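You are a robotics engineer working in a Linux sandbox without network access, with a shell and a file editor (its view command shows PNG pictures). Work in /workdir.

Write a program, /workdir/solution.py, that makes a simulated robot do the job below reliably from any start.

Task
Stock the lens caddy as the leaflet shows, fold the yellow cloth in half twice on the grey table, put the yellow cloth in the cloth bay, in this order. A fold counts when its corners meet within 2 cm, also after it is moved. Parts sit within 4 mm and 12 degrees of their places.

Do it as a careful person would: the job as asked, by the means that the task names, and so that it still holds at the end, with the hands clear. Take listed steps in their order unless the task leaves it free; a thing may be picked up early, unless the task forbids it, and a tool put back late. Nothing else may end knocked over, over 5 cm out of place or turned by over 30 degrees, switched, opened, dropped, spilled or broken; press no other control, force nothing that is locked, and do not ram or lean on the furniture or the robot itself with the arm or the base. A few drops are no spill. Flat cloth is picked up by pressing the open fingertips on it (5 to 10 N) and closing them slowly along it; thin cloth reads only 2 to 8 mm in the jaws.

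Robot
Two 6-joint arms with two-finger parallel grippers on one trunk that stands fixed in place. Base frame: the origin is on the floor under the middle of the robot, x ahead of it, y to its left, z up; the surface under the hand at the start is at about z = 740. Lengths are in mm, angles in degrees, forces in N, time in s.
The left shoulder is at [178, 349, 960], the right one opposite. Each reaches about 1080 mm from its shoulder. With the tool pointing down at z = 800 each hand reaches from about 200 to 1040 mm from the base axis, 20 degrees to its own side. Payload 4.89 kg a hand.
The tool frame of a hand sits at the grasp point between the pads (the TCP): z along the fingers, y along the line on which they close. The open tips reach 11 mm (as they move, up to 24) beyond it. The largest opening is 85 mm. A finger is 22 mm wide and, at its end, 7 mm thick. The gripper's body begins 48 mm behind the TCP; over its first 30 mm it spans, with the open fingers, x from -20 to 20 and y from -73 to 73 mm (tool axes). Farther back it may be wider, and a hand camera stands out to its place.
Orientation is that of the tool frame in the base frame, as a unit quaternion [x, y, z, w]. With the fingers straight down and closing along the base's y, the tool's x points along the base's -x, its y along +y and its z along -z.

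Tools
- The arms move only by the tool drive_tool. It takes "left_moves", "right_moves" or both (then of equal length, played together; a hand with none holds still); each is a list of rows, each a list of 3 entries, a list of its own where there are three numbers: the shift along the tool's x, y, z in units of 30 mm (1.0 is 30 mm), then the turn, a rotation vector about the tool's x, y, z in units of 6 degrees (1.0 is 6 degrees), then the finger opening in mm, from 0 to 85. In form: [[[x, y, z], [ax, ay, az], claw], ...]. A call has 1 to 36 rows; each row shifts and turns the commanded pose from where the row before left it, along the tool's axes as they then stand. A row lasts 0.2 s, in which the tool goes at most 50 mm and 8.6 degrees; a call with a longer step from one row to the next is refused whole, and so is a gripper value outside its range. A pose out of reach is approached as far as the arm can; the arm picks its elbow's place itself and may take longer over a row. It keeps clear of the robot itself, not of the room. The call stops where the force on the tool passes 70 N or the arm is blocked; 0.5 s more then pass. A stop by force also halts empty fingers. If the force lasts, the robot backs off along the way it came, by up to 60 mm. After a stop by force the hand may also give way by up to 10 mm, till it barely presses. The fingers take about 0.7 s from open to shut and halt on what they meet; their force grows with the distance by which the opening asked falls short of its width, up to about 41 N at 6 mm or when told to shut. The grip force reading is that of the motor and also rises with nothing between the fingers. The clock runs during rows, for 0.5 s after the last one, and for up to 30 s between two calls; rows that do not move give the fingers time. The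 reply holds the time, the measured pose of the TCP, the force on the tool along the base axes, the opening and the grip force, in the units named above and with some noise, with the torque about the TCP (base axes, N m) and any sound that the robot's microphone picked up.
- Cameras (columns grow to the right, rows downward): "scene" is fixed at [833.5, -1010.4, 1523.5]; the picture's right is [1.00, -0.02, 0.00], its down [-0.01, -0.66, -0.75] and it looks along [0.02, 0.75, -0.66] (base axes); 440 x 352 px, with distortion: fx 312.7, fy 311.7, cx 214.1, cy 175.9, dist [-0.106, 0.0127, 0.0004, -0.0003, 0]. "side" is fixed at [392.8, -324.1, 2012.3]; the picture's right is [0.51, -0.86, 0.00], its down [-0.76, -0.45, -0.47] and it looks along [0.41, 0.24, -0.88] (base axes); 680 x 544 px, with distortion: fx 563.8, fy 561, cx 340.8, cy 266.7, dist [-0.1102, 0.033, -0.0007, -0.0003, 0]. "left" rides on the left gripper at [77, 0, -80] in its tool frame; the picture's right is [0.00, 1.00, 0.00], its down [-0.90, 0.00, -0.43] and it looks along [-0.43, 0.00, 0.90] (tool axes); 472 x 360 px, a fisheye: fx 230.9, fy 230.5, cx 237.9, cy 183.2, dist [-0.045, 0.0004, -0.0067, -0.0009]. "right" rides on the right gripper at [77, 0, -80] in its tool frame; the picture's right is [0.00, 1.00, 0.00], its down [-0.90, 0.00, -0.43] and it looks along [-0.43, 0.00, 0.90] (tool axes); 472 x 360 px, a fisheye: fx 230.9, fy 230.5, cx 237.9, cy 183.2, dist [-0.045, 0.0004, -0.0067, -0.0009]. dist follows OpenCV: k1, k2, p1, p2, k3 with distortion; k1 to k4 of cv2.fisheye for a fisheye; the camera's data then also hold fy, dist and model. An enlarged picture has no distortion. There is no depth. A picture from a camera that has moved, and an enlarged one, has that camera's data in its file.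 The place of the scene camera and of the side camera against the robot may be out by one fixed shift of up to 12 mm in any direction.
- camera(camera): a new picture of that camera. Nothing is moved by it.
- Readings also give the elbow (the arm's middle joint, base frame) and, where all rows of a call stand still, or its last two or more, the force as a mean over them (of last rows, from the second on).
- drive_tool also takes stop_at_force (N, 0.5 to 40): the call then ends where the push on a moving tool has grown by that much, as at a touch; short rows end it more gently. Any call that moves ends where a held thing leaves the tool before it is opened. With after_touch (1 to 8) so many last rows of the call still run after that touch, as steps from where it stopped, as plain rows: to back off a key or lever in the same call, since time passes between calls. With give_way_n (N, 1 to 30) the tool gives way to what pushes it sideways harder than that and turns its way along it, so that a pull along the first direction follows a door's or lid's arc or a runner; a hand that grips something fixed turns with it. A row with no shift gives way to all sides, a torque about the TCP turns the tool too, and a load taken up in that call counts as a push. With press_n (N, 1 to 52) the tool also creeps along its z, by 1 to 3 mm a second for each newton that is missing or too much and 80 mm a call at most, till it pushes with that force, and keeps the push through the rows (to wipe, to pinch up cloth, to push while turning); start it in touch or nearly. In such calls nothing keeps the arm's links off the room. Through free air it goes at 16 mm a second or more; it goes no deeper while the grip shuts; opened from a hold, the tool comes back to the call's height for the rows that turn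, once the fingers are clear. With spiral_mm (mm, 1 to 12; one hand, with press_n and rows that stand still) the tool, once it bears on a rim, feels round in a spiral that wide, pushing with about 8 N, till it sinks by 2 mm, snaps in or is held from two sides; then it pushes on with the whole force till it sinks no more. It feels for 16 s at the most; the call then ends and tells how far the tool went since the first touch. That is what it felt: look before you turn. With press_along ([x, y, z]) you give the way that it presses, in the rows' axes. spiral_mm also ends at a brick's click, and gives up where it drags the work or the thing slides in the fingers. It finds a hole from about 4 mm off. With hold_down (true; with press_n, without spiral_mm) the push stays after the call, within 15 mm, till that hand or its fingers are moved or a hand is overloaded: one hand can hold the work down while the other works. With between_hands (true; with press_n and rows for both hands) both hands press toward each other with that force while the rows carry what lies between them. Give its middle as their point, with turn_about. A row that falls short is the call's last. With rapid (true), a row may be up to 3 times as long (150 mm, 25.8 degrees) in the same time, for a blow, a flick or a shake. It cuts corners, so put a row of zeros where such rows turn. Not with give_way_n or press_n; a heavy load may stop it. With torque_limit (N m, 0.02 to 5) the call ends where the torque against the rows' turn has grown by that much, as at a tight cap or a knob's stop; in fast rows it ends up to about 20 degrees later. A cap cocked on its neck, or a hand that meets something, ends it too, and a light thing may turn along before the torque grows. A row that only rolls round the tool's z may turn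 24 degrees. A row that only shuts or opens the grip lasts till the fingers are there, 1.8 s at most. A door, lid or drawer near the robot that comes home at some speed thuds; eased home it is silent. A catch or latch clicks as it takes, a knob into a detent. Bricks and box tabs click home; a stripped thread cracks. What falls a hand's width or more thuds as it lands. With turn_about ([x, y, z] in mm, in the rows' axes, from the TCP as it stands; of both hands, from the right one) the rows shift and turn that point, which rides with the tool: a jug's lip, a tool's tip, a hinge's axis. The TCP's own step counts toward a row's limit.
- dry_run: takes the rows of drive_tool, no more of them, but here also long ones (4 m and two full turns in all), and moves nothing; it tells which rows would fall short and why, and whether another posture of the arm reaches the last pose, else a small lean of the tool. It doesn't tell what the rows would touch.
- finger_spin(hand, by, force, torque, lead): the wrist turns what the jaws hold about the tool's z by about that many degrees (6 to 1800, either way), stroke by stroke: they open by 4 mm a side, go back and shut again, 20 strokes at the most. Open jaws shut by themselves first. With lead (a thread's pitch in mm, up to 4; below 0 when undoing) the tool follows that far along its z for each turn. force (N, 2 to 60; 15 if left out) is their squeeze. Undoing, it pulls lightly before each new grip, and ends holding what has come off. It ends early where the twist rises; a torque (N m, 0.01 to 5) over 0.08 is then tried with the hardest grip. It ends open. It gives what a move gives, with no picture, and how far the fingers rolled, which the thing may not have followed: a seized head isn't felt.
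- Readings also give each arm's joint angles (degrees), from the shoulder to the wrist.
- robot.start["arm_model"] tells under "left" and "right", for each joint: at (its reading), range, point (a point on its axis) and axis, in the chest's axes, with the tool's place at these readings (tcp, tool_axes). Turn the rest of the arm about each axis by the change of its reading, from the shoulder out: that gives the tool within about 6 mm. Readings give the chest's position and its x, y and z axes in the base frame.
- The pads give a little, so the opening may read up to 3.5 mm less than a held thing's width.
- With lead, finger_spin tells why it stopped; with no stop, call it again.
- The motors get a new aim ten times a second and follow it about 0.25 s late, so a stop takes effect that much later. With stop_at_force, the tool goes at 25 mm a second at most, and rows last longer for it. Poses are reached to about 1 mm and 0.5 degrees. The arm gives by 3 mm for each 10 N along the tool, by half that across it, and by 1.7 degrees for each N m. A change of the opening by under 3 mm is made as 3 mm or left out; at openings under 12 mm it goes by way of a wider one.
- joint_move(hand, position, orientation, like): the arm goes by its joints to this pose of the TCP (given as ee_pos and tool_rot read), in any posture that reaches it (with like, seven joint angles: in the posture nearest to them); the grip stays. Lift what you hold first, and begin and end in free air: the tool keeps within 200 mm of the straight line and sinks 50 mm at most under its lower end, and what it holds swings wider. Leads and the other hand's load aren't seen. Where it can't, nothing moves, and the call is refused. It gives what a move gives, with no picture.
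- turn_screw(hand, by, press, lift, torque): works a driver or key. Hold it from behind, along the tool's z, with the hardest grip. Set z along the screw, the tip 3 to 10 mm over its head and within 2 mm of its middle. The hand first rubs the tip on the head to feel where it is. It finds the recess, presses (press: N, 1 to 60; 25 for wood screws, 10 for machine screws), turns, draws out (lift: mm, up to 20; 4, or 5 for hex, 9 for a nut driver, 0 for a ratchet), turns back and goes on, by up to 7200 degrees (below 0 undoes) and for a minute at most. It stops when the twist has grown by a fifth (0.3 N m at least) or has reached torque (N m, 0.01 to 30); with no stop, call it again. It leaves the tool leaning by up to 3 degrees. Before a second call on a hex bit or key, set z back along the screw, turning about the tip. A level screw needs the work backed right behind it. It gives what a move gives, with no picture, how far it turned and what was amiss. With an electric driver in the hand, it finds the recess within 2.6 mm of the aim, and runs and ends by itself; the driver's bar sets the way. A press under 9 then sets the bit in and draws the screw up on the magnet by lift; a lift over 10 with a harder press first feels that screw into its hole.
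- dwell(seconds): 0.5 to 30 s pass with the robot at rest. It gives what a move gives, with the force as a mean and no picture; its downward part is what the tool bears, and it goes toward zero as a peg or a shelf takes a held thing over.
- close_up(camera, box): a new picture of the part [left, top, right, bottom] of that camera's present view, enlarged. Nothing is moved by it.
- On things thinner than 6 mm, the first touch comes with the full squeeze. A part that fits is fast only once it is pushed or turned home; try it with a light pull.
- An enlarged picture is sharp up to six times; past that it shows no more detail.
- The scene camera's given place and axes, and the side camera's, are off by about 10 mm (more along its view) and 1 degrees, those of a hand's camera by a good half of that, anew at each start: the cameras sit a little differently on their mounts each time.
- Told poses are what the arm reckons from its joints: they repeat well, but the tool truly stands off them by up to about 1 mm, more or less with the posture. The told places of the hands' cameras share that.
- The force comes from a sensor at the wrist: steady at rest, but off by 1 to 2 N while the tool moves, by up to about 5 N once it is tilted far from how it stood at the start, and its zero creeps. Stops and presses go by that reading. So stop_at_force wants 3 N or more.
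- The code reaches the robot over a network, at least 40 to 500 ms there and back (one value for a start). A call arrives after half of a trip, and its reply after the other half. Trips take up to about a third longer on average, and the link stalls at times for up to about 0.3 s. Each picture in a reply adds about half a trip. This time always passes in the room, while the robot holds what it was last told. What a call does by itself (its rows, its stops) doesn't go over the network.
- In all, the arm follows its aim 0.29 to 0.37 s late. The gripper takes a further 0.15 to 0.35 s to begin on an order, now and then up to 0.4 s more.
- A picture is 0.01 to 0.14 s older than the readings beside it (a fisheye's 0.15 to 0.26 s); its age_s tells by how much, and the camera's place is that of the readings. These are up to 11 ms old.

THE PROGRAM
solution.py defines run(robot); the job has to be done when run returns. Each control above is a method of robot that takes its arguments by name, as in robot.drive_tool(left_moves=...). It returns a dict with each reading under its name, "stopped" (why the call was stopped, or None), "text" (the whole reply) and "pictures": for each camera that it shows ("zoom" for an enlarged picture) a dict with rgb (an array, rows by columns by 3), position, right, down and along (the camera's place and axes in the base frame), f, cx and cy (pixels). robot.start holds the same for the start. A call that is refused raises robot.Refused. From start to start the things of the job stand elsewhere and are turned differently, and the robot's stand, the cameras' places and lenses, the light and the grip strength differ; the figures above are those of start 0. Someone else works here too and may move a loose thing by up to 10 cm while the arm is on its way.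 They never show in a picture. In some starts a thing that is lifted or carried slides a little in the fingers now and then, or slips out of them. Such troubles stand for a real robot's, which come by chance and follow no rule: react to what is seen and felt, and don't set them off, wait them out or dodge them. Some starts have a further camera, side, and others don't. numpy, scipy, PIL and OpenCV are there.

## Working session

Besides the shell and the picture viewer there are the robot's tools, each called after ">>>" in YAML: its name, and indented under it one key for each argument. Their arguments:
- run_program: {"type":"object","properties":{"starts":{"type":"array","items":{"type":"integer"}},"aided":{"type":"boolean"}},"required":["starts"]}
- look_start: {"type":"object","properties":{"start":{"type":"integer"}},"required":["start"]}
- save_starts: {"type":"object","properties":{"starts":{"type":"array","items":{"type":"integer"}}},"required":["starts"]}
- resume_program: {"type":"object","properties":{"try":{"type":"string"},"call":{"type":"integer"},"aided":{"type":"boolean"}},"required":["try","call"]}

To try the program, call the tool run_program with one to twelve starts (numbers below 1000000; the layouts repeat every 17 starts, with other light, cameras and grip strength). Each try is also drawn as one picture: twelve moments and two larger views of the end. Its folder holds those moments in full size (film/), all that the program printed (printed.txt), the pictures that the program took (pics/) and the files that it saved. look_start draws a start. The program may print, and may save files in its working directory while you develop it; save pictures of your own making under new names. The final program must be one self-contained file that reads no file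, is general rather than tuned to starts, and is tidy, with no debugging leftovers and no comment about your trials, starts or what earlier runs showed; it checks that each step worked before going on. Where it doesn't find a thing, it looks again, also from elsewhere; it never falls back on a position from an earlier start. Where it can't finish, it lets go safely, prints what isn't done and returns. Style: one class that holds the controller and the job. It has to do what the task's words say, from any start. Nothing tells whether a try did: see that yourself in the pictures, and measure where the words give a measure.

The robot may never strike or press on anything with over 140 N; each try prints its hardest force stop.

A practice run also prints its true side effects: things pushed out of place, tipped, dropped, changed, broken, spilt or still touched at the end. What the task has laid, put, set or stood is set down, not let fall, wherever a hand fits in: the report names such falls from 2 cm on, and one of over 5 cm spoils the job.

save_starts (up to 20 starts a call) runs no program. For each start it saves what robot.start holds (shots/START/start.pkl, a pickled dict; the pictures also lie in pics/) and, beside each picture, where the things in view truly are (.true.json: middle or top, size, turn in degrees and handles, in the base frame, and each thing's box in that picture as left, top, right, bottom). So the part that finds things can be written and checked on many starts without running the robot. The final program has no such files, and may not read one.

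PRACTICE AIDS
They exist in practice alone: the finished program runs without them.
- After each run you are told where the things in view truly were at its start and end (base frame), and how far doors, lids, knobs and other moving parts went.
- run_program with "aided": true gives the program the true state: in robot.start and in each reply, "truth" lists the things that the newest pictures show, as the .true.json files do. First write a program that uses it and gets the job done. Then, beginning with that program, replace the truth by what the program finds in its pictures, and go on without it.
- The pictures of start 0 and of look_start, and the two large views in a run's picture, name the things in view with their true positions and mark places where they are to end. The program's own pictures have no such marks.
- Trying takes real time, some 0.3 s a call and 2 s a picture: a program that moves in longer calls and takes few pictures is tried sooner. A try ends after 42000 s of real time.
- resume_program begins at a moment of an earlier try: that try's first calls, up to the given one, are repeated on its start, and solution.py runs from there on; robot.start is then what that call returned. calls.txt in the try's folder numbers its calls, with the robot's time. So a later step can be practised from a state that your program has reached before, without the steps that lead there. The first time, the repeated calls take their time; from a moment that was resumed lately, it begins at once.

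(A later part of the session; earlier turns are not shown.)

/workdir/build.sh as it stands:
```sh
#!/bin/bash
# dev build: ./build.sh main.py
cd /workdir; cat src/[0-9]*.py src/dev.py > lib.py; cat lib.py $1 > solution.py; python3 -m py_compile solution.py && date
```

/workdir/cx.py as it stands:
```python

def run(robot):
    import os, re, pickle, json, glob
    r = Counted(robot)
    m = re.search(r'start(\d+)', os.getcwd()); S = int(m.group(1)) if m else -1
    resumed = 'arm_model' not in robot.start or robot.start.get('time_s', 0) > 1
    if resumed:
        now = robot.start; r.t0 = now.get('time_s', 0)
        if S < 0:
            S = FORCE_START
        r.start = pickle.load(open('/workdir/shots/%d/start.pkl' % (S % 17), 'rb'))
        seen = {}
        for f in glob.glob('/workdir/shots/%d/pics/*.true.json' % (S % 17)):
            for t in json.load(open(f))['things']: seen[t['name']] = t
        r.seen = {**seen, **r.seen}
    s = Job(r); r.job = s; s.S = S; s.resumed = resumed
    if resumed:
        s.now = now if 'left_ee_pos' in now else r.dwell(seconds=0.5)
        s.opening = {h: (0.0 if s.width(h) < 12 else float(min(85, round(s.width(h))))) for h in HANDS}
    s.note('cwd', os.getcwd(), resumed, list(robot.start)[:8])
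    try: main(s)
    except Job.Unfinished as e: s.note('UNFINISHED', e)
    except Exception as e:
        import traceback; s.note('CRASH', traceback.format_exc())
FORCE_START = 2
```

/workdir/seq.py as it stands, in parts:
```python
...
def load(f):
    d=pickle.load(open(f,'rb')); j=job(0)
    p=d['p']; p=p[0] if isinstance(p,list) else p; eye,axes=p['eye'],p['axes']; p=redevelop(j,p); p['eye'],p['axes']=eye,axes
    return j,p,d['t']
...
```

```bash
cd /workdir; tail -n 110 solution.py
```

```text
        for turn in (0, 90, -90):
            if missing and self.go_see(self.in_caddy(FOAM_MIDDLE) + 20 * UP, 290, turn, 0):
                picture = self.look(WORKER, self.foam_corners()[:, None] + [0 * UP, 80 * UP])
                missing = [name for name in missing if not self.in_hole(name, picture)]
        for name in missing:
            if not self.check_seat(name):
                self.parts.pop(name, None)
        self.stock_caddy()

    def survey_room(self):
        """Brings the map of the table up to date; returns the place near which the cloth lies, or None."""
        pictures = self.overview("right")
        self.leaflet = self.spot_leaflet(pictures)
        self.map_room()
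        points = self.spot_cloth(pictures)
        return np.median(points, 0) if len(points) else None

    def check_room(self):
        """Makes sure that the caddy still stands where it did."""
        self.park(OTHER[WORKER])
        if not self.check_caddy():
            self.find_things()
        self.map_room()

    def slack(self):
        """By what share the demands on the cloth are eased, as the steps that are left run out."""
        return np.interp(len(self.steps), [MOST_STEPS / 2, MOST_STEPS], [0, 0.6])

    def side_to_take(self, cloth):
        """The side by which the cloth can be folded or stowed as it lies now; None if it has to be laid out anew."""
        sides = self.sides(cloth)
        if self.folds:
            if self.stowed or self.misfit(cloth) > 1 + self.slack():
                return None
            short = [side for side in sides if np.linalg.norm(side[0] - side[1]) < 0.75 * CLOTH]
            return min(short, default=None, key=lambda side: (abs(self.heading(self.inward(cloth, side))) / 20
                                                              + (self.folds == 1) * self.curl(cloth, side)))
        offered = self.steps[-1:] == [self.offer]
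        flaws = np.array([self.flaw(cloth, side) for side in sides]) * [0.7 if offered else 1, 1.2, 1.2, 1.2]
        fit = flaws.min() < 1 + self.slack() and cloth["area"] > 0.65
        return sides[0 if flaws[0] < 1 else flaws.argmin()] if fit else None

    def next_step(self, cloth):
        """The step that the cloth is ready for, and the side that it concerns."""
        side, edge = self.side_to_take(cloth), self.table[0][0]
        if side is not None and self.steps[-1:] == [self.offer] and (side[:, 0] < edge).all():
            return self.stow if self.folds == 2 else self.fold, side
        if side is None or self.tries >= MOST_TRIES:
            return (self.shake_out,)
        return self.draw_in if cloth["outline"][:, 0].min() < edge + 2 else self.offer, side

    def fold_and_stow(self):
        """Folds the cloth twice and puts it into the bay, laying it out anew whenever a step has turned out badly."""
        self.find_edge()
        near = self.survey_room()
        while len(self.steps) < MOST_STEPS:
            cloth = self.find_cloth(near)
            self.stowed = self.ground(cloth["middle"]) > TABLE_Z
            if self.stowed and self.folds == 2 and self.in_bay(cloth) and self.misfit(cloth) < 1.25 + self.slack():
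                return
            step, *side = self.next_step(cloth)
            self.steps.append(step)
            self.tries += 1
            near = step(cloth, *side)
        raise self.Unfinished("the cloth could not be folded neatly")

    def clear_hands(self):
        """Sets down whatever the hands still hold, and draws them back."""
        if self.held:
            self.set_down()
        if self.pinched:
            self.unpinch(False)
        if self.clamped:
            self.give_up()
        self.assemble({})

    def undone(self):
        """What is missing from the job."""
        missing = [f"the {name} is not in its hole" for name in PARTS if name not in self.stocked]
        missing += ["the cloth is not folded twice"] * (self.folds < 2)
        return missing + ["the cloth is not in its bay"] * (not self.stowed)

    def attempt(self, step):
        """Tells whether a step ran to its end, and says why if it didn't."""
        try:
            step()
        except (self.Unfinished, self.robot.Refused, ArithmeticError, LookupError, ValueError) as trouble:
            print(f"{step.__name__} stopped: {trouble}")
            return False
        return True

    def complete(self, step):
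        """Tries a step up to three times, letting go safely after each failure; tells whether it ran to its end."""
        for _ in range(3):
            if self.attempt(step):
                return True
            self.attempt(self.clear_hands)
        return False

    def do(self):
        """Does the job as far as it can be done, and tells what is left."""
        for step in (self.prepare, self.stock_caddy, self.check_stock, self.fold_and_stow, self.check_stock):
            if not self.complete(step):
                break
        self.attempt(self.clear_hands)
        print("Not done: " + "; ".join(self.undone()) if self.undone() else "The job is done.")


def run(robot):
    Job(robot).do()
```

```bash
cd /workdir; python3 - <<'E'
import json,glob,re
calls={}
for l in open('runs/049_start98/calls.txt'):
    p=l.split(); calls[int(p[0])]=(float(p[1]),p[3])
print(open('runs/049_start98/pics/002_right.json').read()[:600])
out=[]
for f in sorted(glob.glob('runs/049_start98/pics/*.json')):
    n=int(f.split('/')[-1][:3]); j=json.load(open(f))
    out.append("%d:%s t%.0f (%d,%d,%d)"%(n,f.split('_')[-1][0],calls.get(n,(0,))[0],*j['position']))
print(' | '.join(out))
E
cat mont.py
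```

```text
{"position": [488.8, -400.1, 1153.7], "right": [-0.0004, 1.0, -0.0009], "down": [0.9029, 0.0008, 0.4299], "along": [0.4299, -0.0007, -0.9029], "f": 230.9, "cx": 237.9, "cy": 183.2, "fy": 230.5, "dist": [-0.045, 0.0004, -0.0067, -0.0009], "model": "fisheye", "age_s": 0.228}
0:l t0 (560,357,1061) | 0:r t0 (608,-306,1150) | 0:s t0 (742,784,1575) | 0:s t0 (240,-1012,1301) | 2:r t3 (488,-400,1153) | 5:r t8 (574,-330,1081) | 9:l t15 (491,30,1151) | 11:l t17 (490,330,1150) | 14:l t24 (598,330,1079) | 16:l t27 (598,30,1078) | 19:l t30 (591,370,1151) | 21:l t33 (591,110,1151) | 24:l t39 (592,-149,1151) | 26:l t42 (703,-109,1107) | 29:l t46 (755,110,1131) | 31:l t50 (756,370,1131) | 34:z t60 (730,337,1064) | 36:z t63 (698,80,1064) | 39:z t68 (787,153,1054) | 41:z t72 (788,230,976) | 44:z t90 (732,206,971) | 46:z t94 (580,224,1030) | 49:z t103 (778,227,1057) | 51:z t108 (783,170,976) | 54:z t112 (561,47,972) | 57:z t121 (739,384,971) | 61:z t130 (595,226,1047) | 63:z t136 (746,42,1054) | 66:z t140 (730,118,1047) | 68:z t144 (748,232,979) | 71:z t150 (691,151,957) | 73:z t153 (605,102,1033) | 76:z t159 (679,164,1047) | 78:z t162 (782,181,980) | 82:z t168 (480,186,973) | 83:l t168 (480,186,973) | 86:z t176 (547,172,951) | 88:z t188 (546,172,888) | 92:l t193 (586,369,1150) | 94:l t197 (586,110,1150) | 96:l t202 (587,-149,1150) | 99:l t209 (698,-108,1106) | 101:l t213 (752,109,1132) | 103:l t218 (753,370,1133) | 106:l t222 (707,216,1084) | 108:z t225 (562,49,974) | 111:z t230 (461,252,972) | 112:l t230 (461,252,972) | 114:z t234 (527,259,951) | 116:z t237 (527,259,888) | 128:l t262 (587,369,1151) | 130:l t266 (587,110,1151) | 133:l t275 (586,-149,1149) | 135:l t279 (698,-108,1106) | 137:l t282 (752,110,1132) | 139:l t288 (754,370,1132) | 142:l t292 (706,217,1085) | 144:z t305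 (621,269,996) | 146:z t309 (687,145,995) | 148:z t315 (694,387,995) | 151:z t331 (619,272,994) | 153:z t337 (687,149,995) | 155:z t352 (693,392,995) | 158:z t357 (615,268,996) | 160:z t365 (680,147,995) | 162:z t382 (688,389,995) | 164:z t386 (649,269,977) | 167:z t388 (716,145,976) | 169:z t395 (722,388,976) | 171:z t399 (561,48,974) | 174:z t407 (713,263,1060) | 176:z t410 (705,125,1025) | 178:z t411 (714,398,1023) | 181:z t417 (758,153,1049) | 183:z t421 (730,19,1012) | 185:z t423 (779,287,1011) | 188:z t427 (816,-155,906) | 190:z t430 (775,-244,907) | 192:z t434 (883,-95,906) | 195:z t440 (710,55,973) | 196:l t443 (710,55,973) | 198:z t447 (771,34,953) | 200:z t452 (771,35,945) | 207:l t464 (718,208,986) | 209:z t468 (720,208,903) | 211:z t471 (718,210,897) | 220:z t488 (697,212,999) | 222:z t491 (739,384,973) | 223:l t495 (739,384,973) | 225:z t500 (802,395,954) | 227:z t502 (800,396,904) | 234:l t512 (750,205,991) | 236:z t531 (751,204,908) | 238:z t536 (752,204,902) | 248:z t558 (703,165,999) | 250:z t560 (563,48,972) | 251:l t560 (563,48,972) | 253:z t564 (623,23,954) | 255:z t567 (621,23,928) | 261:l t578 (709,343,989) | 265:z t587 (708,345,919) | 268:z t595 (709,344,919) | 276:l t618 (710,346,1002) | 278:l t622 (620,369,984) | 284:l t643 (586,370,1150) | 286:l t647 (586,111,1151) | 289:l t654 (587,-149,1150) | 291:l t658 (698,-109,1107) | 293:l t662 (752,110,1132) | 295:l t668 (755,370,1133) | 297:l t670 (706,216,1085) | 299:z t672 (636,273,994) | 301:z t674 (703,150,995) | 303:z t680 (709,393,995) | 305:z t684 (650,269,977) | 308:z t687 (717,145,976) | 310:z t691 (723,388,976) | 312:z t694 (640,265,995) | 314:z t697 (707,141,995) | 316:z t700 (714,383,996) | 318:z t706 (732,265,1066) | 321:z t711 (725,130,1030) | 323:z t714 (733,401,1030) | 325:z t716 (555,360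,973) | 326:l t717 (556,360,973) | 328:z t722 (622,369,954) | 330:z t728 (621,368,928) | 337:l t737 (644,271,989) | 339:z t742 (644,271,903) | 341:z t745 (643,271,898) | 349:z t760 (623,271,999) | 351:z t762 (671,359,972) | 352:l t766 (671,359,972) | 354:z t771 (737,366,953) | 357:z t778 (735,366,925) | 363:l t786 (670,273,1006) | 365:z t791 (672,274,924) | 367:z t795 (671,274,918) | 376:z t809 (626,230,999) | 378:z t818 (463,341,974) | 379:l t820 (463,341,974) | 381:z t826 (528,350,955) | 383:z t828 (528,350,926) | 389:l t842 (740,253,986) | 391:z t846 (739,254,904) | 393:z t848 (739,256,898) | 394:l t852 (739,256,898) | 402:z t870 (631,194,999) | 404:z t874 (426,286,975) | 405:l t874 (426,286,975) | 407:z t876 (494,284,955) | 409:z t879 (493,285,922) | 415:l t890 (695,205,1004) | 417:z t894 (694,208,921) | 419:z t899 (694,206,914) | 429:z t915 (635,159,1000) | 431:l t918 (708,214,1083) | 433:z t921 (717,214,1065) | 440:l t934 (695,242,993) | 443:l t938 (708,389,979) | 449:l t950 (587,370,1151) | 451:l t954 (586,110,1150) | 453:l t957 (588,-149,1151) | 455:l t960 (698,-108,1105) | 457:l t964 (752,109,1133) | 459:l t967 (752,370,1133) | 461:l t970 (707,213,1084) | 463:z t973 (641,378,973) | 464:l t976 (641,378,973) | 466:z t979 (709,388,951) | 469:z t982 (707,390,887) | 478:l t1001 (591,370,1150) | 480:l t1004 (590,110,1152) | 482:l t1008 (590,-148,1150) | 484:l t1013 (698,-109,1106) | 486:l t1015 (752,110,1131) | 488:l t1018 (754,371,1133) | 490:l t1021 (712,213,1083) | 492:z t1031 (642,386,973) | 493:l t1034 (642,385,973) | 495:z t1037 (734,353,951) | 498:z t1048 (732,354,888) | 507:l t1063 (591,369,1151) | 509:l t1066 (590,111,1151) | 511:l t1069 (591,-150,1150) | 513:l t1073 (698,-109,1107) | 515:l t1076 (752,110,1132) | 517:l t1080 (752,370,1133) | 519:l t1085 (711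,213,1084) | 521:z t1089 (633,391,973) | 522:l t1092 (633,391,973) | 524:z t1097 (724,476,952) | 526:z t1101 (722,474,887) | 533:l t1118 (742,324,982) | 535:z t1122 (740,327,903) | 537:z t1128 (741,328,898) | 546:z t1166 (692,269,999) | 548:z t1175 (787,168,999) | 550:z t1180 (793,364,1000) | 553:l t1185 (591,371,1150) | 555:l t1188 (592,110,1149) | 557:l t1191 (591,-149,1150) | 559:l t1194 (698,-108,1106) | 561:l t1197 (753,110,1132) | 563:l t1201 (753,370,1131) | 565:l t1205 (705,217,1083) | 567:z t1205 (647,266,995) | 569:z t1210 (712,143,996) | 571:z t1214 (720,385,995) | 573:z t1217 (646,269,995) | 575:z t1220 (714,145,995) | 577:z t1223 (720,387,995) | 579:z t1226 (652,271,977) | 581:z t1229 (718,147,977) | 584:z t1233 (724,390,977) | 586:z t1237 (745,265,1027) | 588:z t1242 (737,129,990) | 590:z t1247 (746,402,990) | 597:l t1258 (860,195,992) | 599:l t1264 (736,389,995) | 606:l t1279 (591,369,1150) | 608:l t1283 (591,110,1150) | 610:l t1287 (591,-149,1150) | 612:l t1291 (698,-108,1107) | 614:l t1294 (752,110,1132) | 616:l t1296 (752,369,1132) | 618:l t1300 (711,213,1084) | 620:z t1305 (662,379,973) | 621:l t1305 (662,379,973) | 623:z t1307 (738,439,951) | 626:l t1317 (590,369,1150) | 628:l t1326 (590,112,1152) | 630:l t1326 (592,-149,1151) | 632:l t1329 (698,-109,1106) | 634:l t1334 (753,110,1131) | 636:l t1342 (753,371,1133) | 638:l t1347 (705,217,1084) | 641:z t1360 (662,376,974) | 642:l t1362 (662,376,974) | 644:z t1365 (752,342,952) | 646:z t1376 (751,343,887) | 652:l t1382 (749,201,982) | 654:z t1390 (751,201,898) | 656:z t1392 (750,202,892) | 662:z t1405 (691,269,998) | 665:r t1413 (588,-150,1015) | 667:r t1420 (589,-445,1153) | 669:r t1426 (591,-183,1154) | 671:r t1429 (750,-183,1135) | 673:r t1435 (749,-445,1135) | 676:r t1438 (656,-207,1106) | 677:z t1438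 (656,-207,1106) | 679:z t1440 (656,-148,1106) | 681:z t1446 (658,-268,1106) | 685:l t1451 (795,-96,886) | 686:r t1454 (802,-266,889) | 704:r t1490 (623,-82,1106) | 705:z t1496 (623,-82,1106) | 707:z t1502 (623,-22,1107) | 709:z t1507 (624,-142,1107) | 713:l t1511 (606,-58,886) | 714:r t1511 (685,-242,889) | 731:r t1544 (668,-17,1106) | 732:z t1546 (668,-17,1106) | 734:z t1553 (669,40,1107) | 736:z t1560 (668,-77,1107) | 739:r t1562 (643,-21,879) | 748:r t1582 (591,-54,1106) | 749:z t1583 (591,-54,1106) | 751:z t1590 (590,5,1106) | 753:z t1602 (592,-114,1107) | 757:z t1607 (490,124,843) | 758:z t1607 (488,-245,846) | 765:z t1620 (731,127,952) | 766:z t1624 (730,-246,957) | 768:z t1630 (552,128,866) | 769:z t1631 (564,-244,867) | 771:z t1633 (527,126,826) | 772:z t1635 (552,-245,828) | 780:r t1649 (594,-53,1106) | 781:z t1651 (594,-53,1106) | 783:z t1655 (595,6,1107) | 785:z t1655 (596,-113,1107) | 788:r t1659 (570,-60,879) | 796:r t1679 (597,-59,1106) | 797:z t1681 (597,-59,1106) | 799:z t1688 (597,0,1107) | 801:z t1699 (597,-120,1106) | 805:z t1712 (499,77,834) | 806:z t1714 (495,-195,835) | 813:z t1722 (734,80,942) | 814:z t1722 (733,-200,944) | 816:z t1724 (561,95,858) | 817:z t1728 (572,-185,860) | 820:z t0 (530,87,819) | 821:z t0 (572,-192,821) | 828:r t0 (599,-42,1107) | 829:z t0 (599,-42,1107) | 831:z t0 (598,16,1106) | 833:z t0 (599,-103,1107) | 836:r t0 (574,-49,879) | 844:r t0 (530,-40,1107) | 845:z t0 (530,-40,1107) | 847:z t0 (530,21,1106) | 849:z t0 (529,-99,1105) | 852:l t0 (708,214,1084) | 855:l t0 (491,-132,843) | 868:l t0 (827,226,1100) | 869:z t0 (827,226,1100) | 871:z t0 (827,284,1101) | 873:z t0 (797,177,1092) | 875:l t0 (710,213,1084) | 877:z t0 (716,215,1064)
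import sys,glob,cv2,numpy as np,os
def mont(files,out='/tmp/a.png',cols=3,w=560):
    ims=[]
    for f in files:
        im=cv2.imread(f); s=w/max(im.shape[:2]); im=cv2.resize(im,None,fx=s,fy=s,interpolation=cv2.INTER_CUBIC if s>1 else cv2.INTER_AREA)
        cv2.putText(im,os.path.basename(f)[:-4],(4,14),0,0.5,(0,0,255),1); ims.append(im)
    H=max(i.shape[0] for i in ims)
    ims=[cv2.copyMakeBorder(i,0,H-i.shape[0],0,w-i.shape[1],0) for i in ims]
    while len(ims)%cols: ims.append(ims[0]*0)
    cv2.imwrite(out,np.vstack([np.hstack(ims[i:i+cols]) for i in range(0,len(ims),cols)]))
if __name__=='__main__':
    mont(sys.argv[3:],cols=int(sys.argv[1]),w=int(sys.argv[2]))
```

```bash
cd /workdir/runs/049_start98/pics; python3 ../../../mont.py 4 400 082_zoom.png 086_zoom.png 088_zoom.png 106_left.png 111_zoom.png 114_zoom.png 116_zoom.png 142_left.png 144_zoom.png 146_zoom.png 148_zoom.png 164_zoom.png 167_zoom.png 169_zoom.png 174_zoom.png 176_zoom.png; cat ../calls.txt | sed -n '80,130p' | tr '\n' ';'
```

```text
80 164.9 s drive_tool;81 165.0 s camera;82 168.0 s drive_tool;83 168.2 s camera;84 171.8 s drive_tool;85 172.0 s camera;86 176.3 s drive_tool;87 176.5 s close_up;88 188.0 s drive_tool;89 188.2 s close_up;90 188.6 s camera;91 192.5 s drive_tool;92 192.7 s close_up;93 196.9 s drive_tool;94 197.1 s close_up;95 199.8 s drive_tool;96 202.2 s drive_tool;97 204.5 s drive_tool;98 206.7 s drive_tool;99 209.4 s drive_tool;100 211.3 s drive_tool;101 213.1 s drive_tool;102 214.7 s drive_tool;103 218.4 s drive_tool;104 218.5 s camera;105 221.4 s drive_tool;106 221.6 s camera;107 224.5 s drive_tool;108 224.7 s camera;109 227.2 s drive_tool;110 227.4 s camera;111 230.4 s drive_tool;112 230.5 s camera;113 233.5 s drive_tool;114 233.7 s camera;115 237.3 s drive_tool;116 237.4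 s camera;117 240.8 s drive_tool;118 240.9 s close_up;119 244.5 s drive_tool;120 244.6 s close_up;121 249.7 s drive_tool;122 249.8 s close_up;123 253.3 s drive_tool;124 253.4 s close_up;125 256.9 s drive_tool;126 257.1 s close_up;127 262.2 s drive_tool;128 262.4 s close_up;129 265.9 s drive_tool;130 266.1 s close_up;
```

View /tmp/a.png

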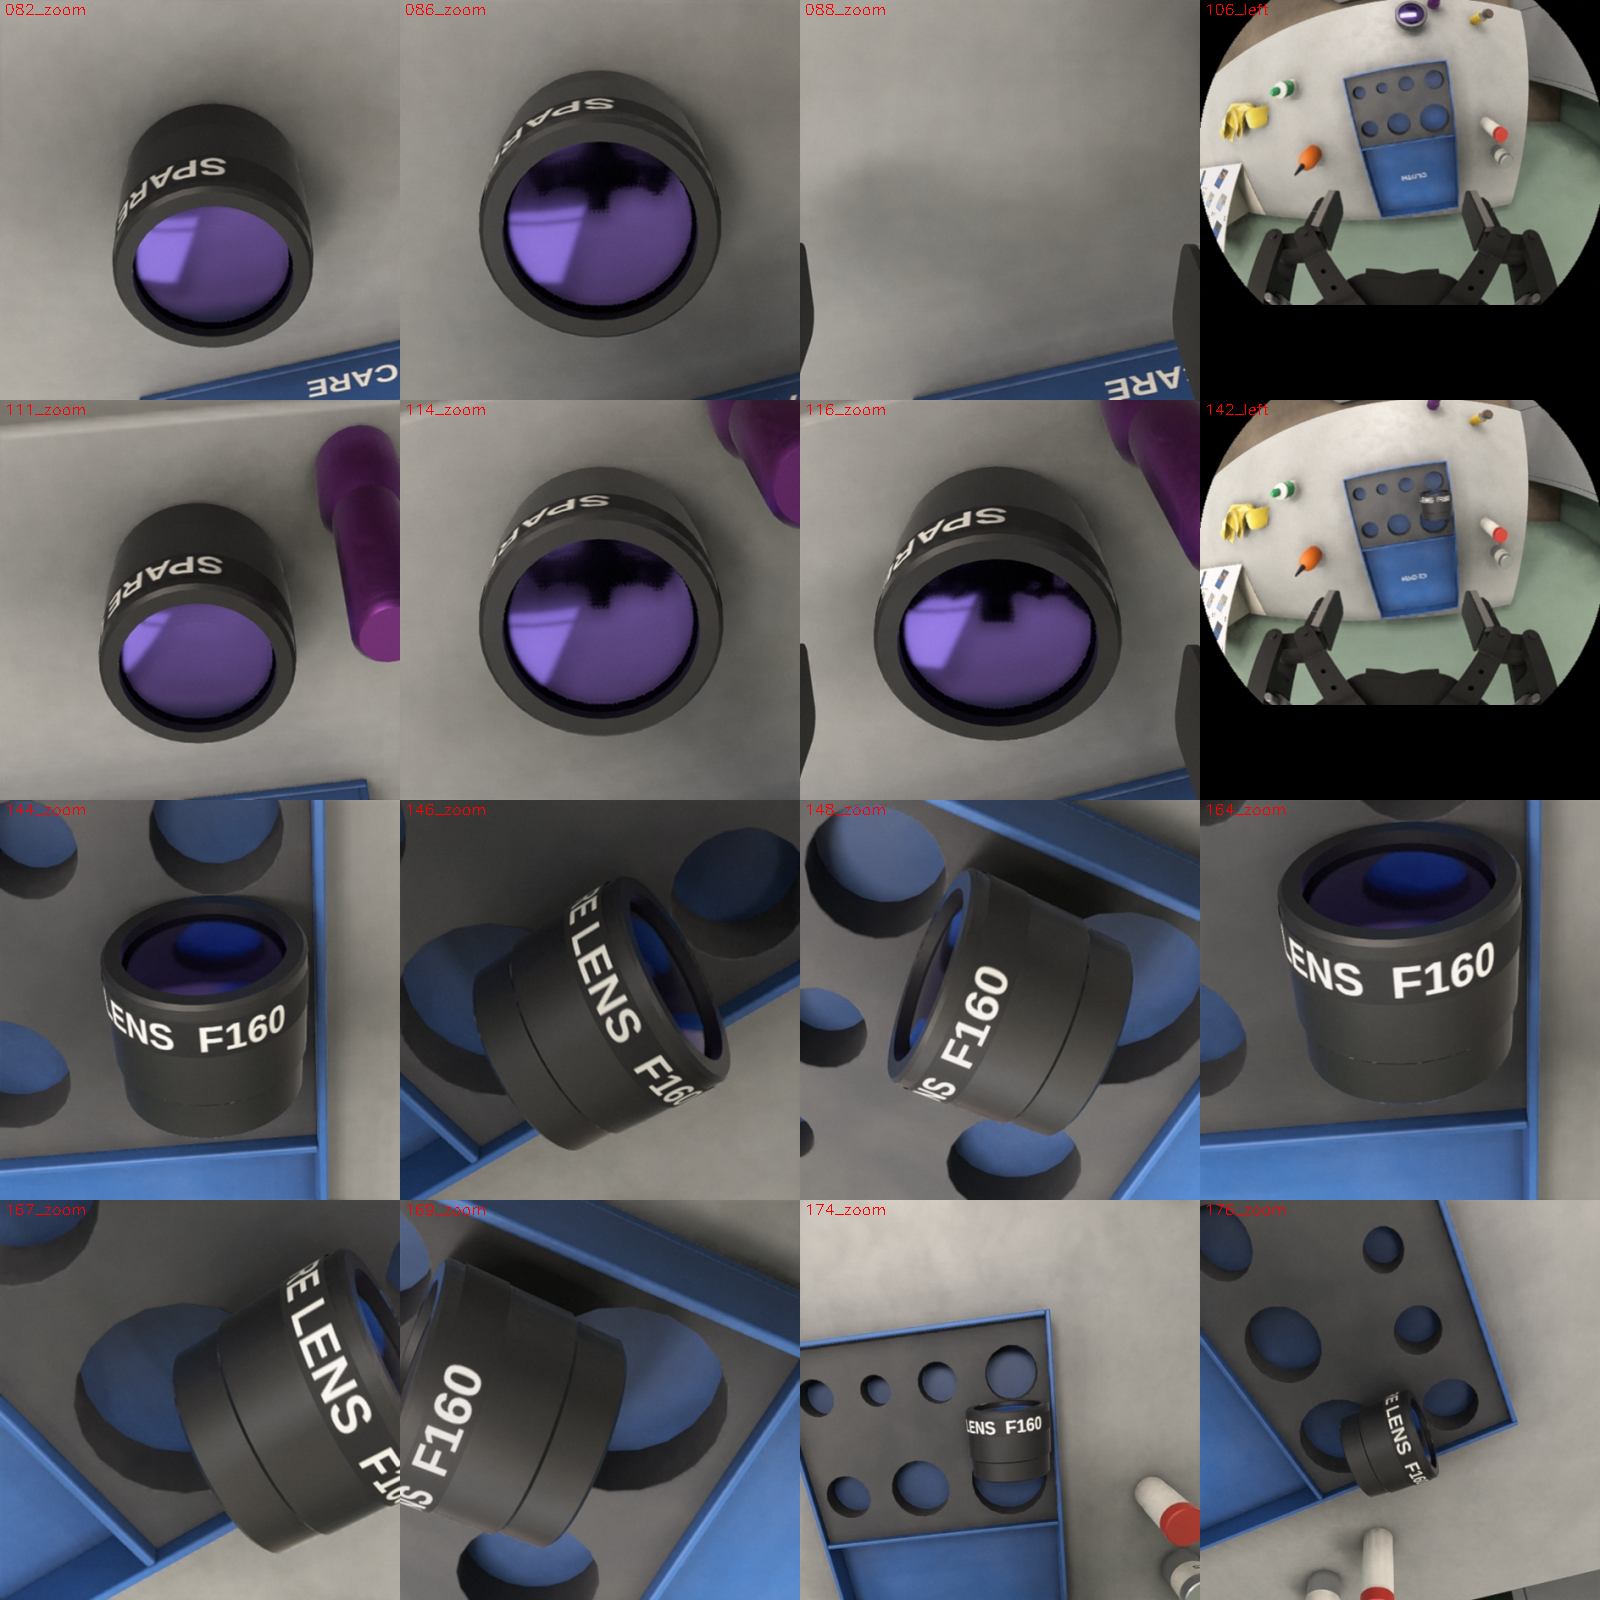

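```bash
cd /workdir/runs/049_start98/pics; python3 ../../../mont.py 6 300 151_zoom.png 158_zoom.png 171_zoom.png 181_zoom.png 188_zoom.png 195_zoom.png 207_left.png 211_zoom.png 220_zoom.png 236_zoom.png 248_zoom.png 261_left.png 265_zoom.png 268_zoom.png 276_left.png 297_left.png 299_zoom.png 305_zoom.png 312_zoom.png 318_zoom.png 339_zoom.png 349_zoom.png 376_zoom.png 402_zoom.png 429_zoom.png 431_left.png 433_zoom.png 440_left.png 461_left.png 463_zoom.png; cp /tmp/a.png /tmp/b.png;  python3 ../../../mont.py 6 300 466_zoom.png 469_zoom.png 490_left.png 495_zoom.png 498_zoom.png 519_left.png 524_zoom.png 526_zoom.png 533_left.png 535_zoom.png 537_zoom.png 546_zoom.png 548_zoom.png 550_zoom.png 565_left.png 567_zoom.png 586_zoom.png 588_zoom.png 597_left.png 599_left.png 618_left.png 623_zoom.png 638_left.png 644_zoom.png 646_zoom.png 652_left.png 654_zoom.png 656_zoom.png 662_zoom.png
```

```text
(no output)
```

View /tmp/b.png

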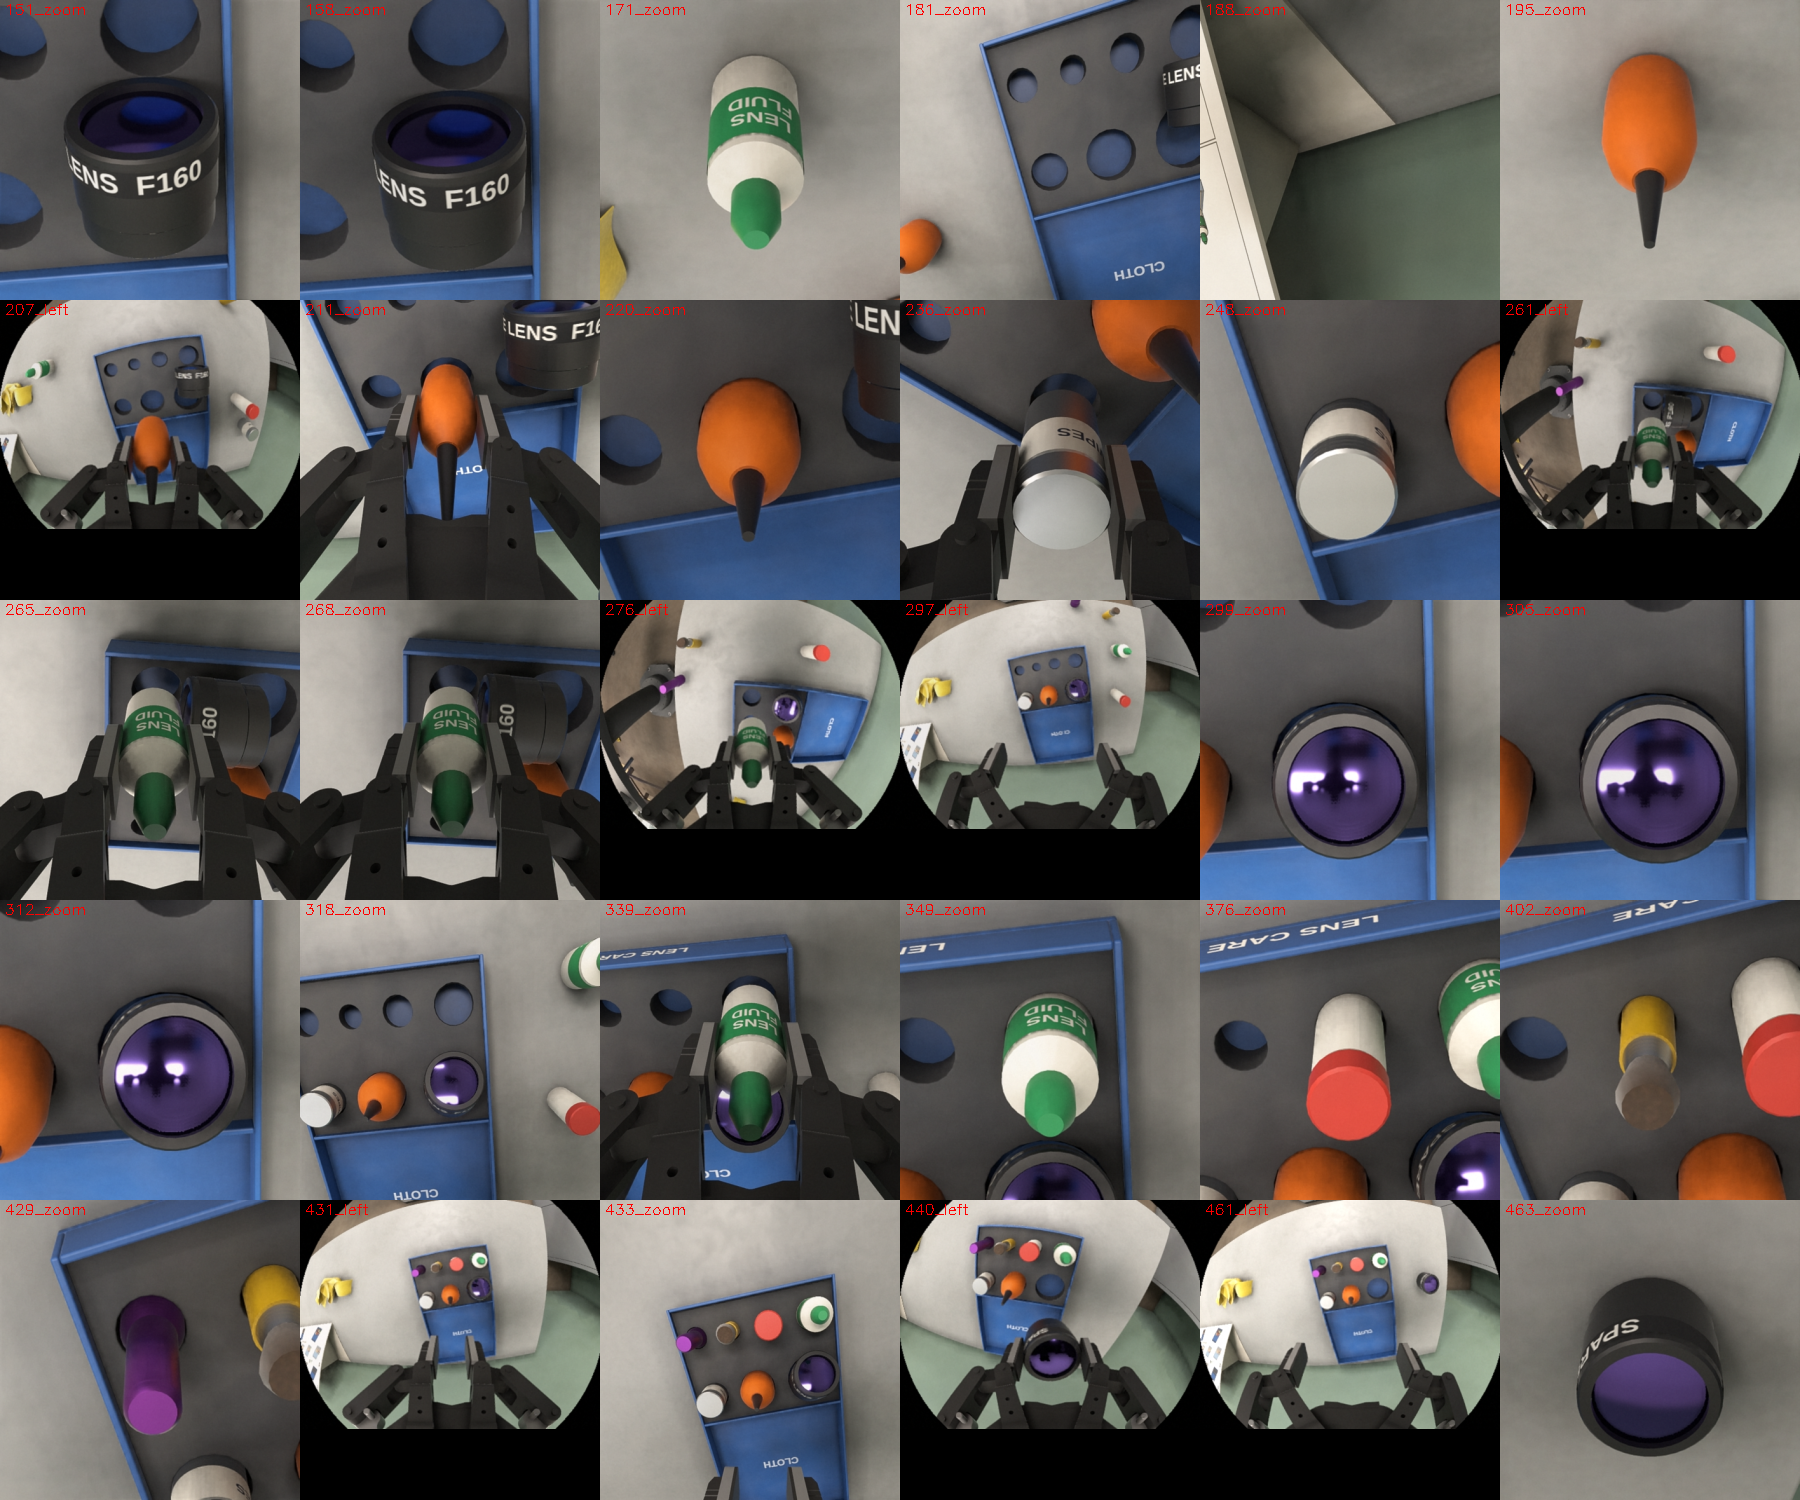

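View /tmp/a.png

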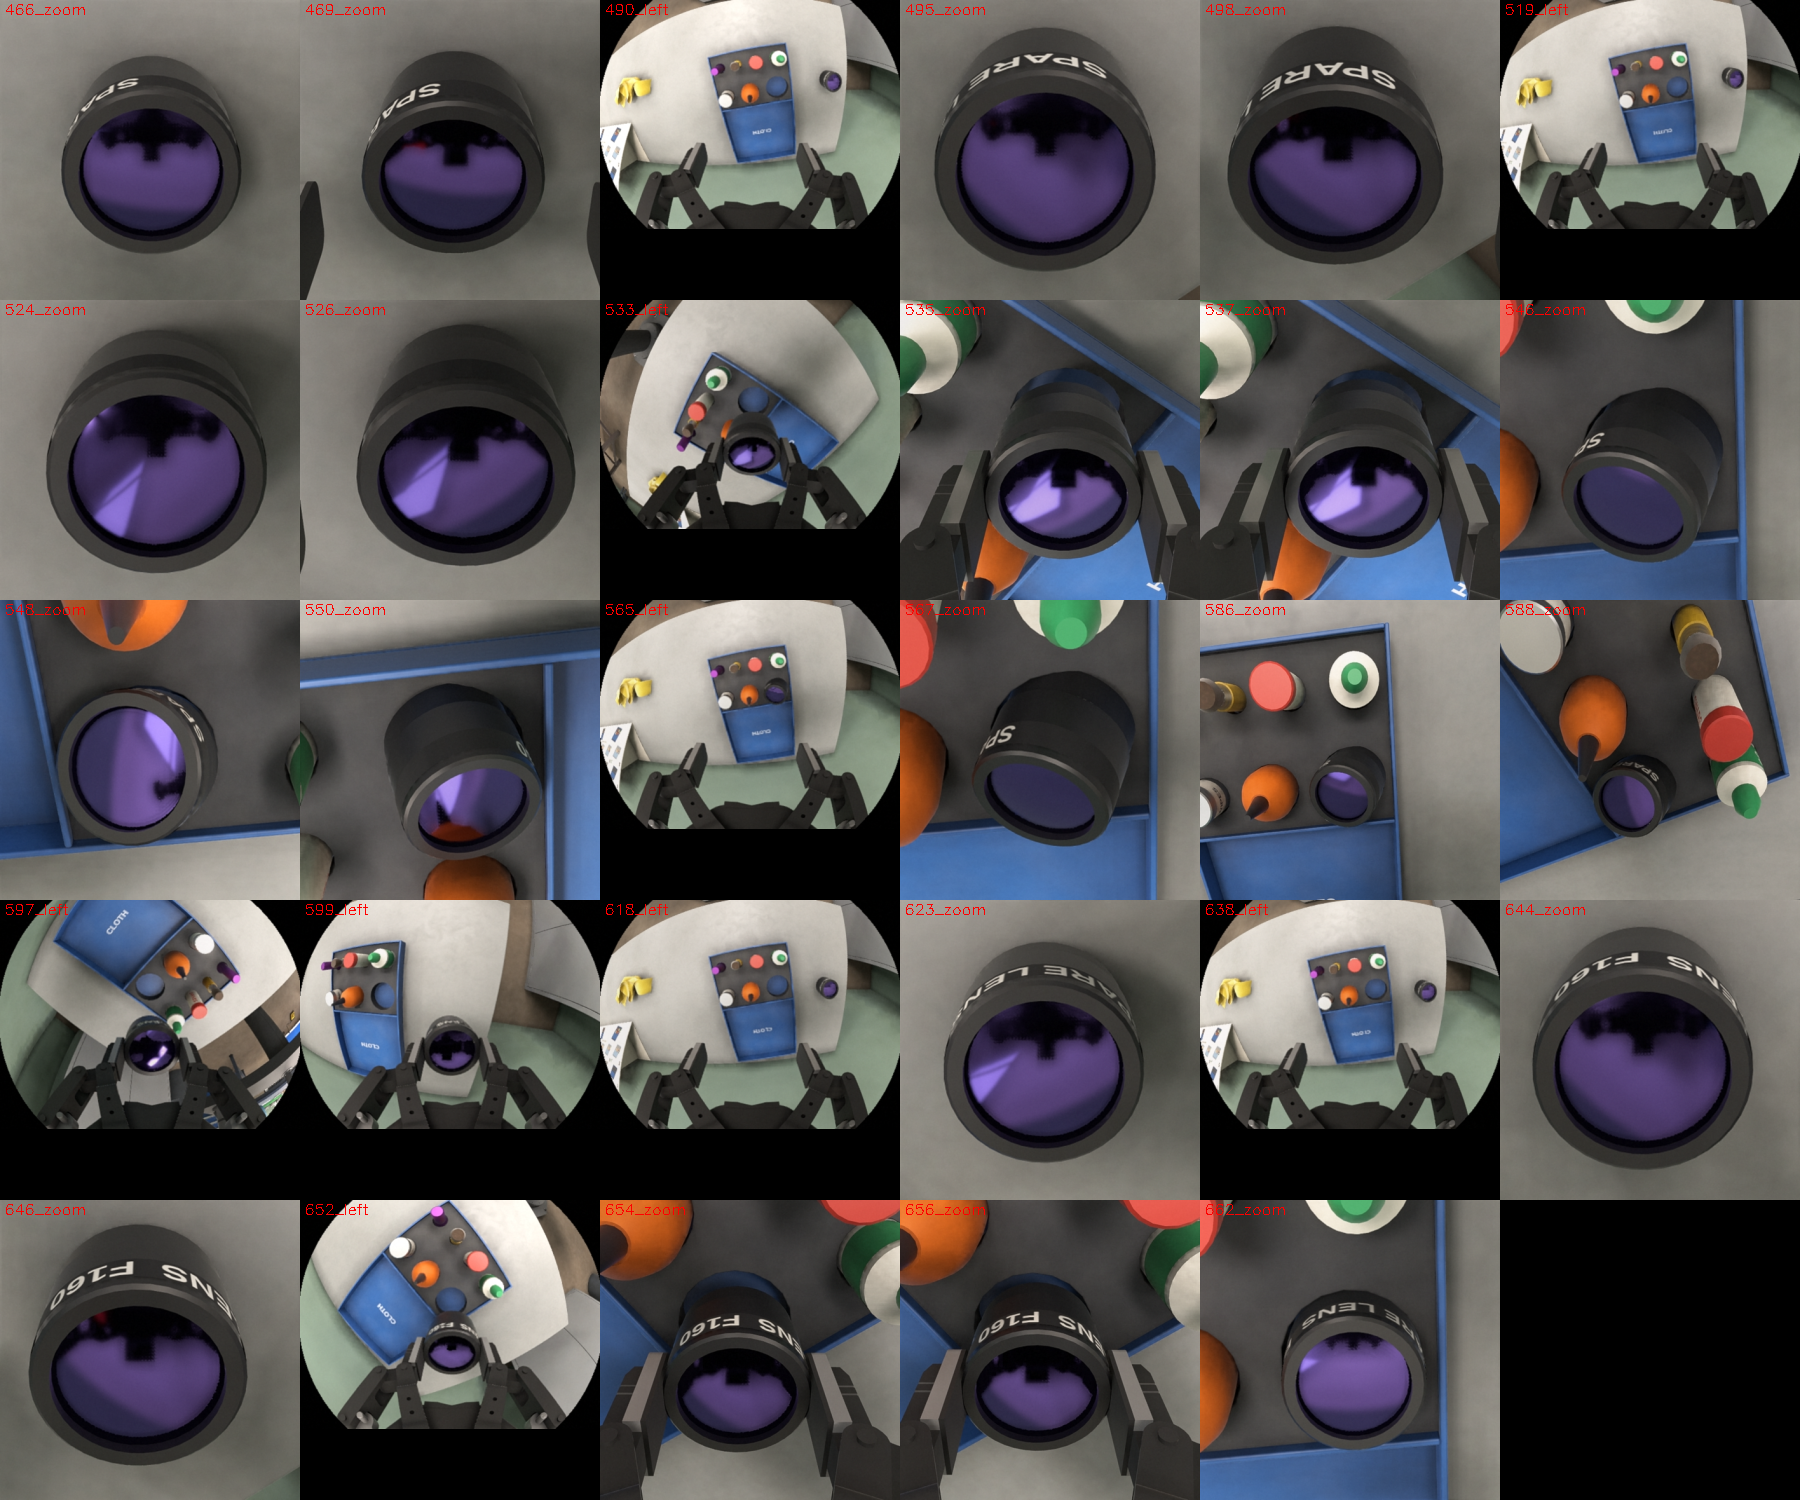

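```bash
cd /workdir; f=""; for s in 96 101 103 105 98 106; do p=$(ls runs/049_start$s/pics/*_zoom.png | sort -t/ -k4 -n | tail -4 | head -1); f="$f $p"; done; echo $f; python3 mont.py 3 640 $f; ls; cat b.sh; cat e21.py | head -80; ls src
```

```text
runs/049_start96/pics/581_zoom.png runs/049_start101/pics/532_zoom.png runs/049_start103/pics/516_zoom.png runs/049_start105/pics/488_zoom.png runs/049_start98/pics/869_zoom.png runs/049_start106/pics/617_zoom.png
__pycache__
at.sh
b.sh
base.py
build.sh
cal0.py
cal1.py
cal2.py
cx.py
dec.py
dec2.py
devlib.py
e0.py
e1.py
e10.py
e11.py
e12.py
e13.py
e14.py
e15.py
e16.py
e17.py
e18.py
e19.py
e2.py
e20.py
e21.py
e22.py
e3.py
e4.py
e5.py
e6.py
e7.py
e8.py
e9.py
ed.py
ex.py
ex_stock.py
final.py
final_049.py
fmt1.py
lg.sh
lib.py
mock.py
mock2.py
mock3.py
mont.py
mounts005.pkl
pics
runs
seq.py
sh2.sh
shots
show.sh
solution.py
sq.py
src
src_old_0130
src_old_0320
src_old_0755
src_old_0810
src_old_1030
src_old_1600
src_old_1900
src_old_2120
src_old_2150
start0
strip.py
t1.py
t10.py
t11.py
t12.py
t13.py
t2.py
t20.py
t21.py
t22.py
t23.py
t24.py
t25.py
t26.py
t27.py
t3.py
t30.py
t31.py
t32.py
t33.py
t34.py
t35.py
t36.py
t4.py
t40.py
t41.py
t42.py
t43.py
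t44.py
t45.py
t46.py
t5.py
t50.py
t51.py
t6.py
t60.py
t61.py
t62.py
t63.py
t64.py
t65.py
t66.py
t7.py
t70.py
t71.py
t72.py
t73.py
t74.py
t75.py
t76.py
t8.py
t80.py
t81.py
t9.py
v.py
#!/bin/bash
cd /workdir; cat cx.py ${1:-ex.py} > /tmp/m.py; ./build.sh /tmp/m.py
def main(s):
    import time
    t0 = time.time()
    Job.dev_late = lambda s: time.time() - t0 > 6600
    Job.dev_splay = 0.15
    def step(s, step):
        Job.dev_shots = ('shut', 'placed', 'drawn') if s.folds == 2 else ()
        if step.__name__ in ('fold', 'stow'): s.save()
    Job.dev_step = step
    KEEP.extend('folds open_heading leaflet'.split())
    s.prepare(); s.stock_caddy(); s.check_stock(); s.note('STOCKED', len(s.stocked), s.now['time_s'])
    for _ in range(5):
        try: s.fold_and_stow(); s.note('DONE'); s.pairs('DONE'); s.shot('done', s.in_caddy(BAY_MIDDLE), 300); s.check_stock(); break
        except Job.Unfinished as e: s.note('UNFINISHED', e)
        except Exception:
            import traceback; s.note('CRASH', traceback.format_exc())
            if s.pinched: s.unpinch(False)
            if s.clamped: s.give_up()
        if s.dev_late(): break
    s.clear_hands()
    s.note('END', s.undone())
00_head.py
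05_init.py
10_motion.py
15_room.py
20_camera.py
25_table.py
30_caddy.py
40_shapes.py
45_spot.py
50_stock.py
55_arms.py
60_cloth_see.py
65_cloth_hands.py
70_spread.py
72_edge.py
75_fold.py
80_job.py
dev.py
```

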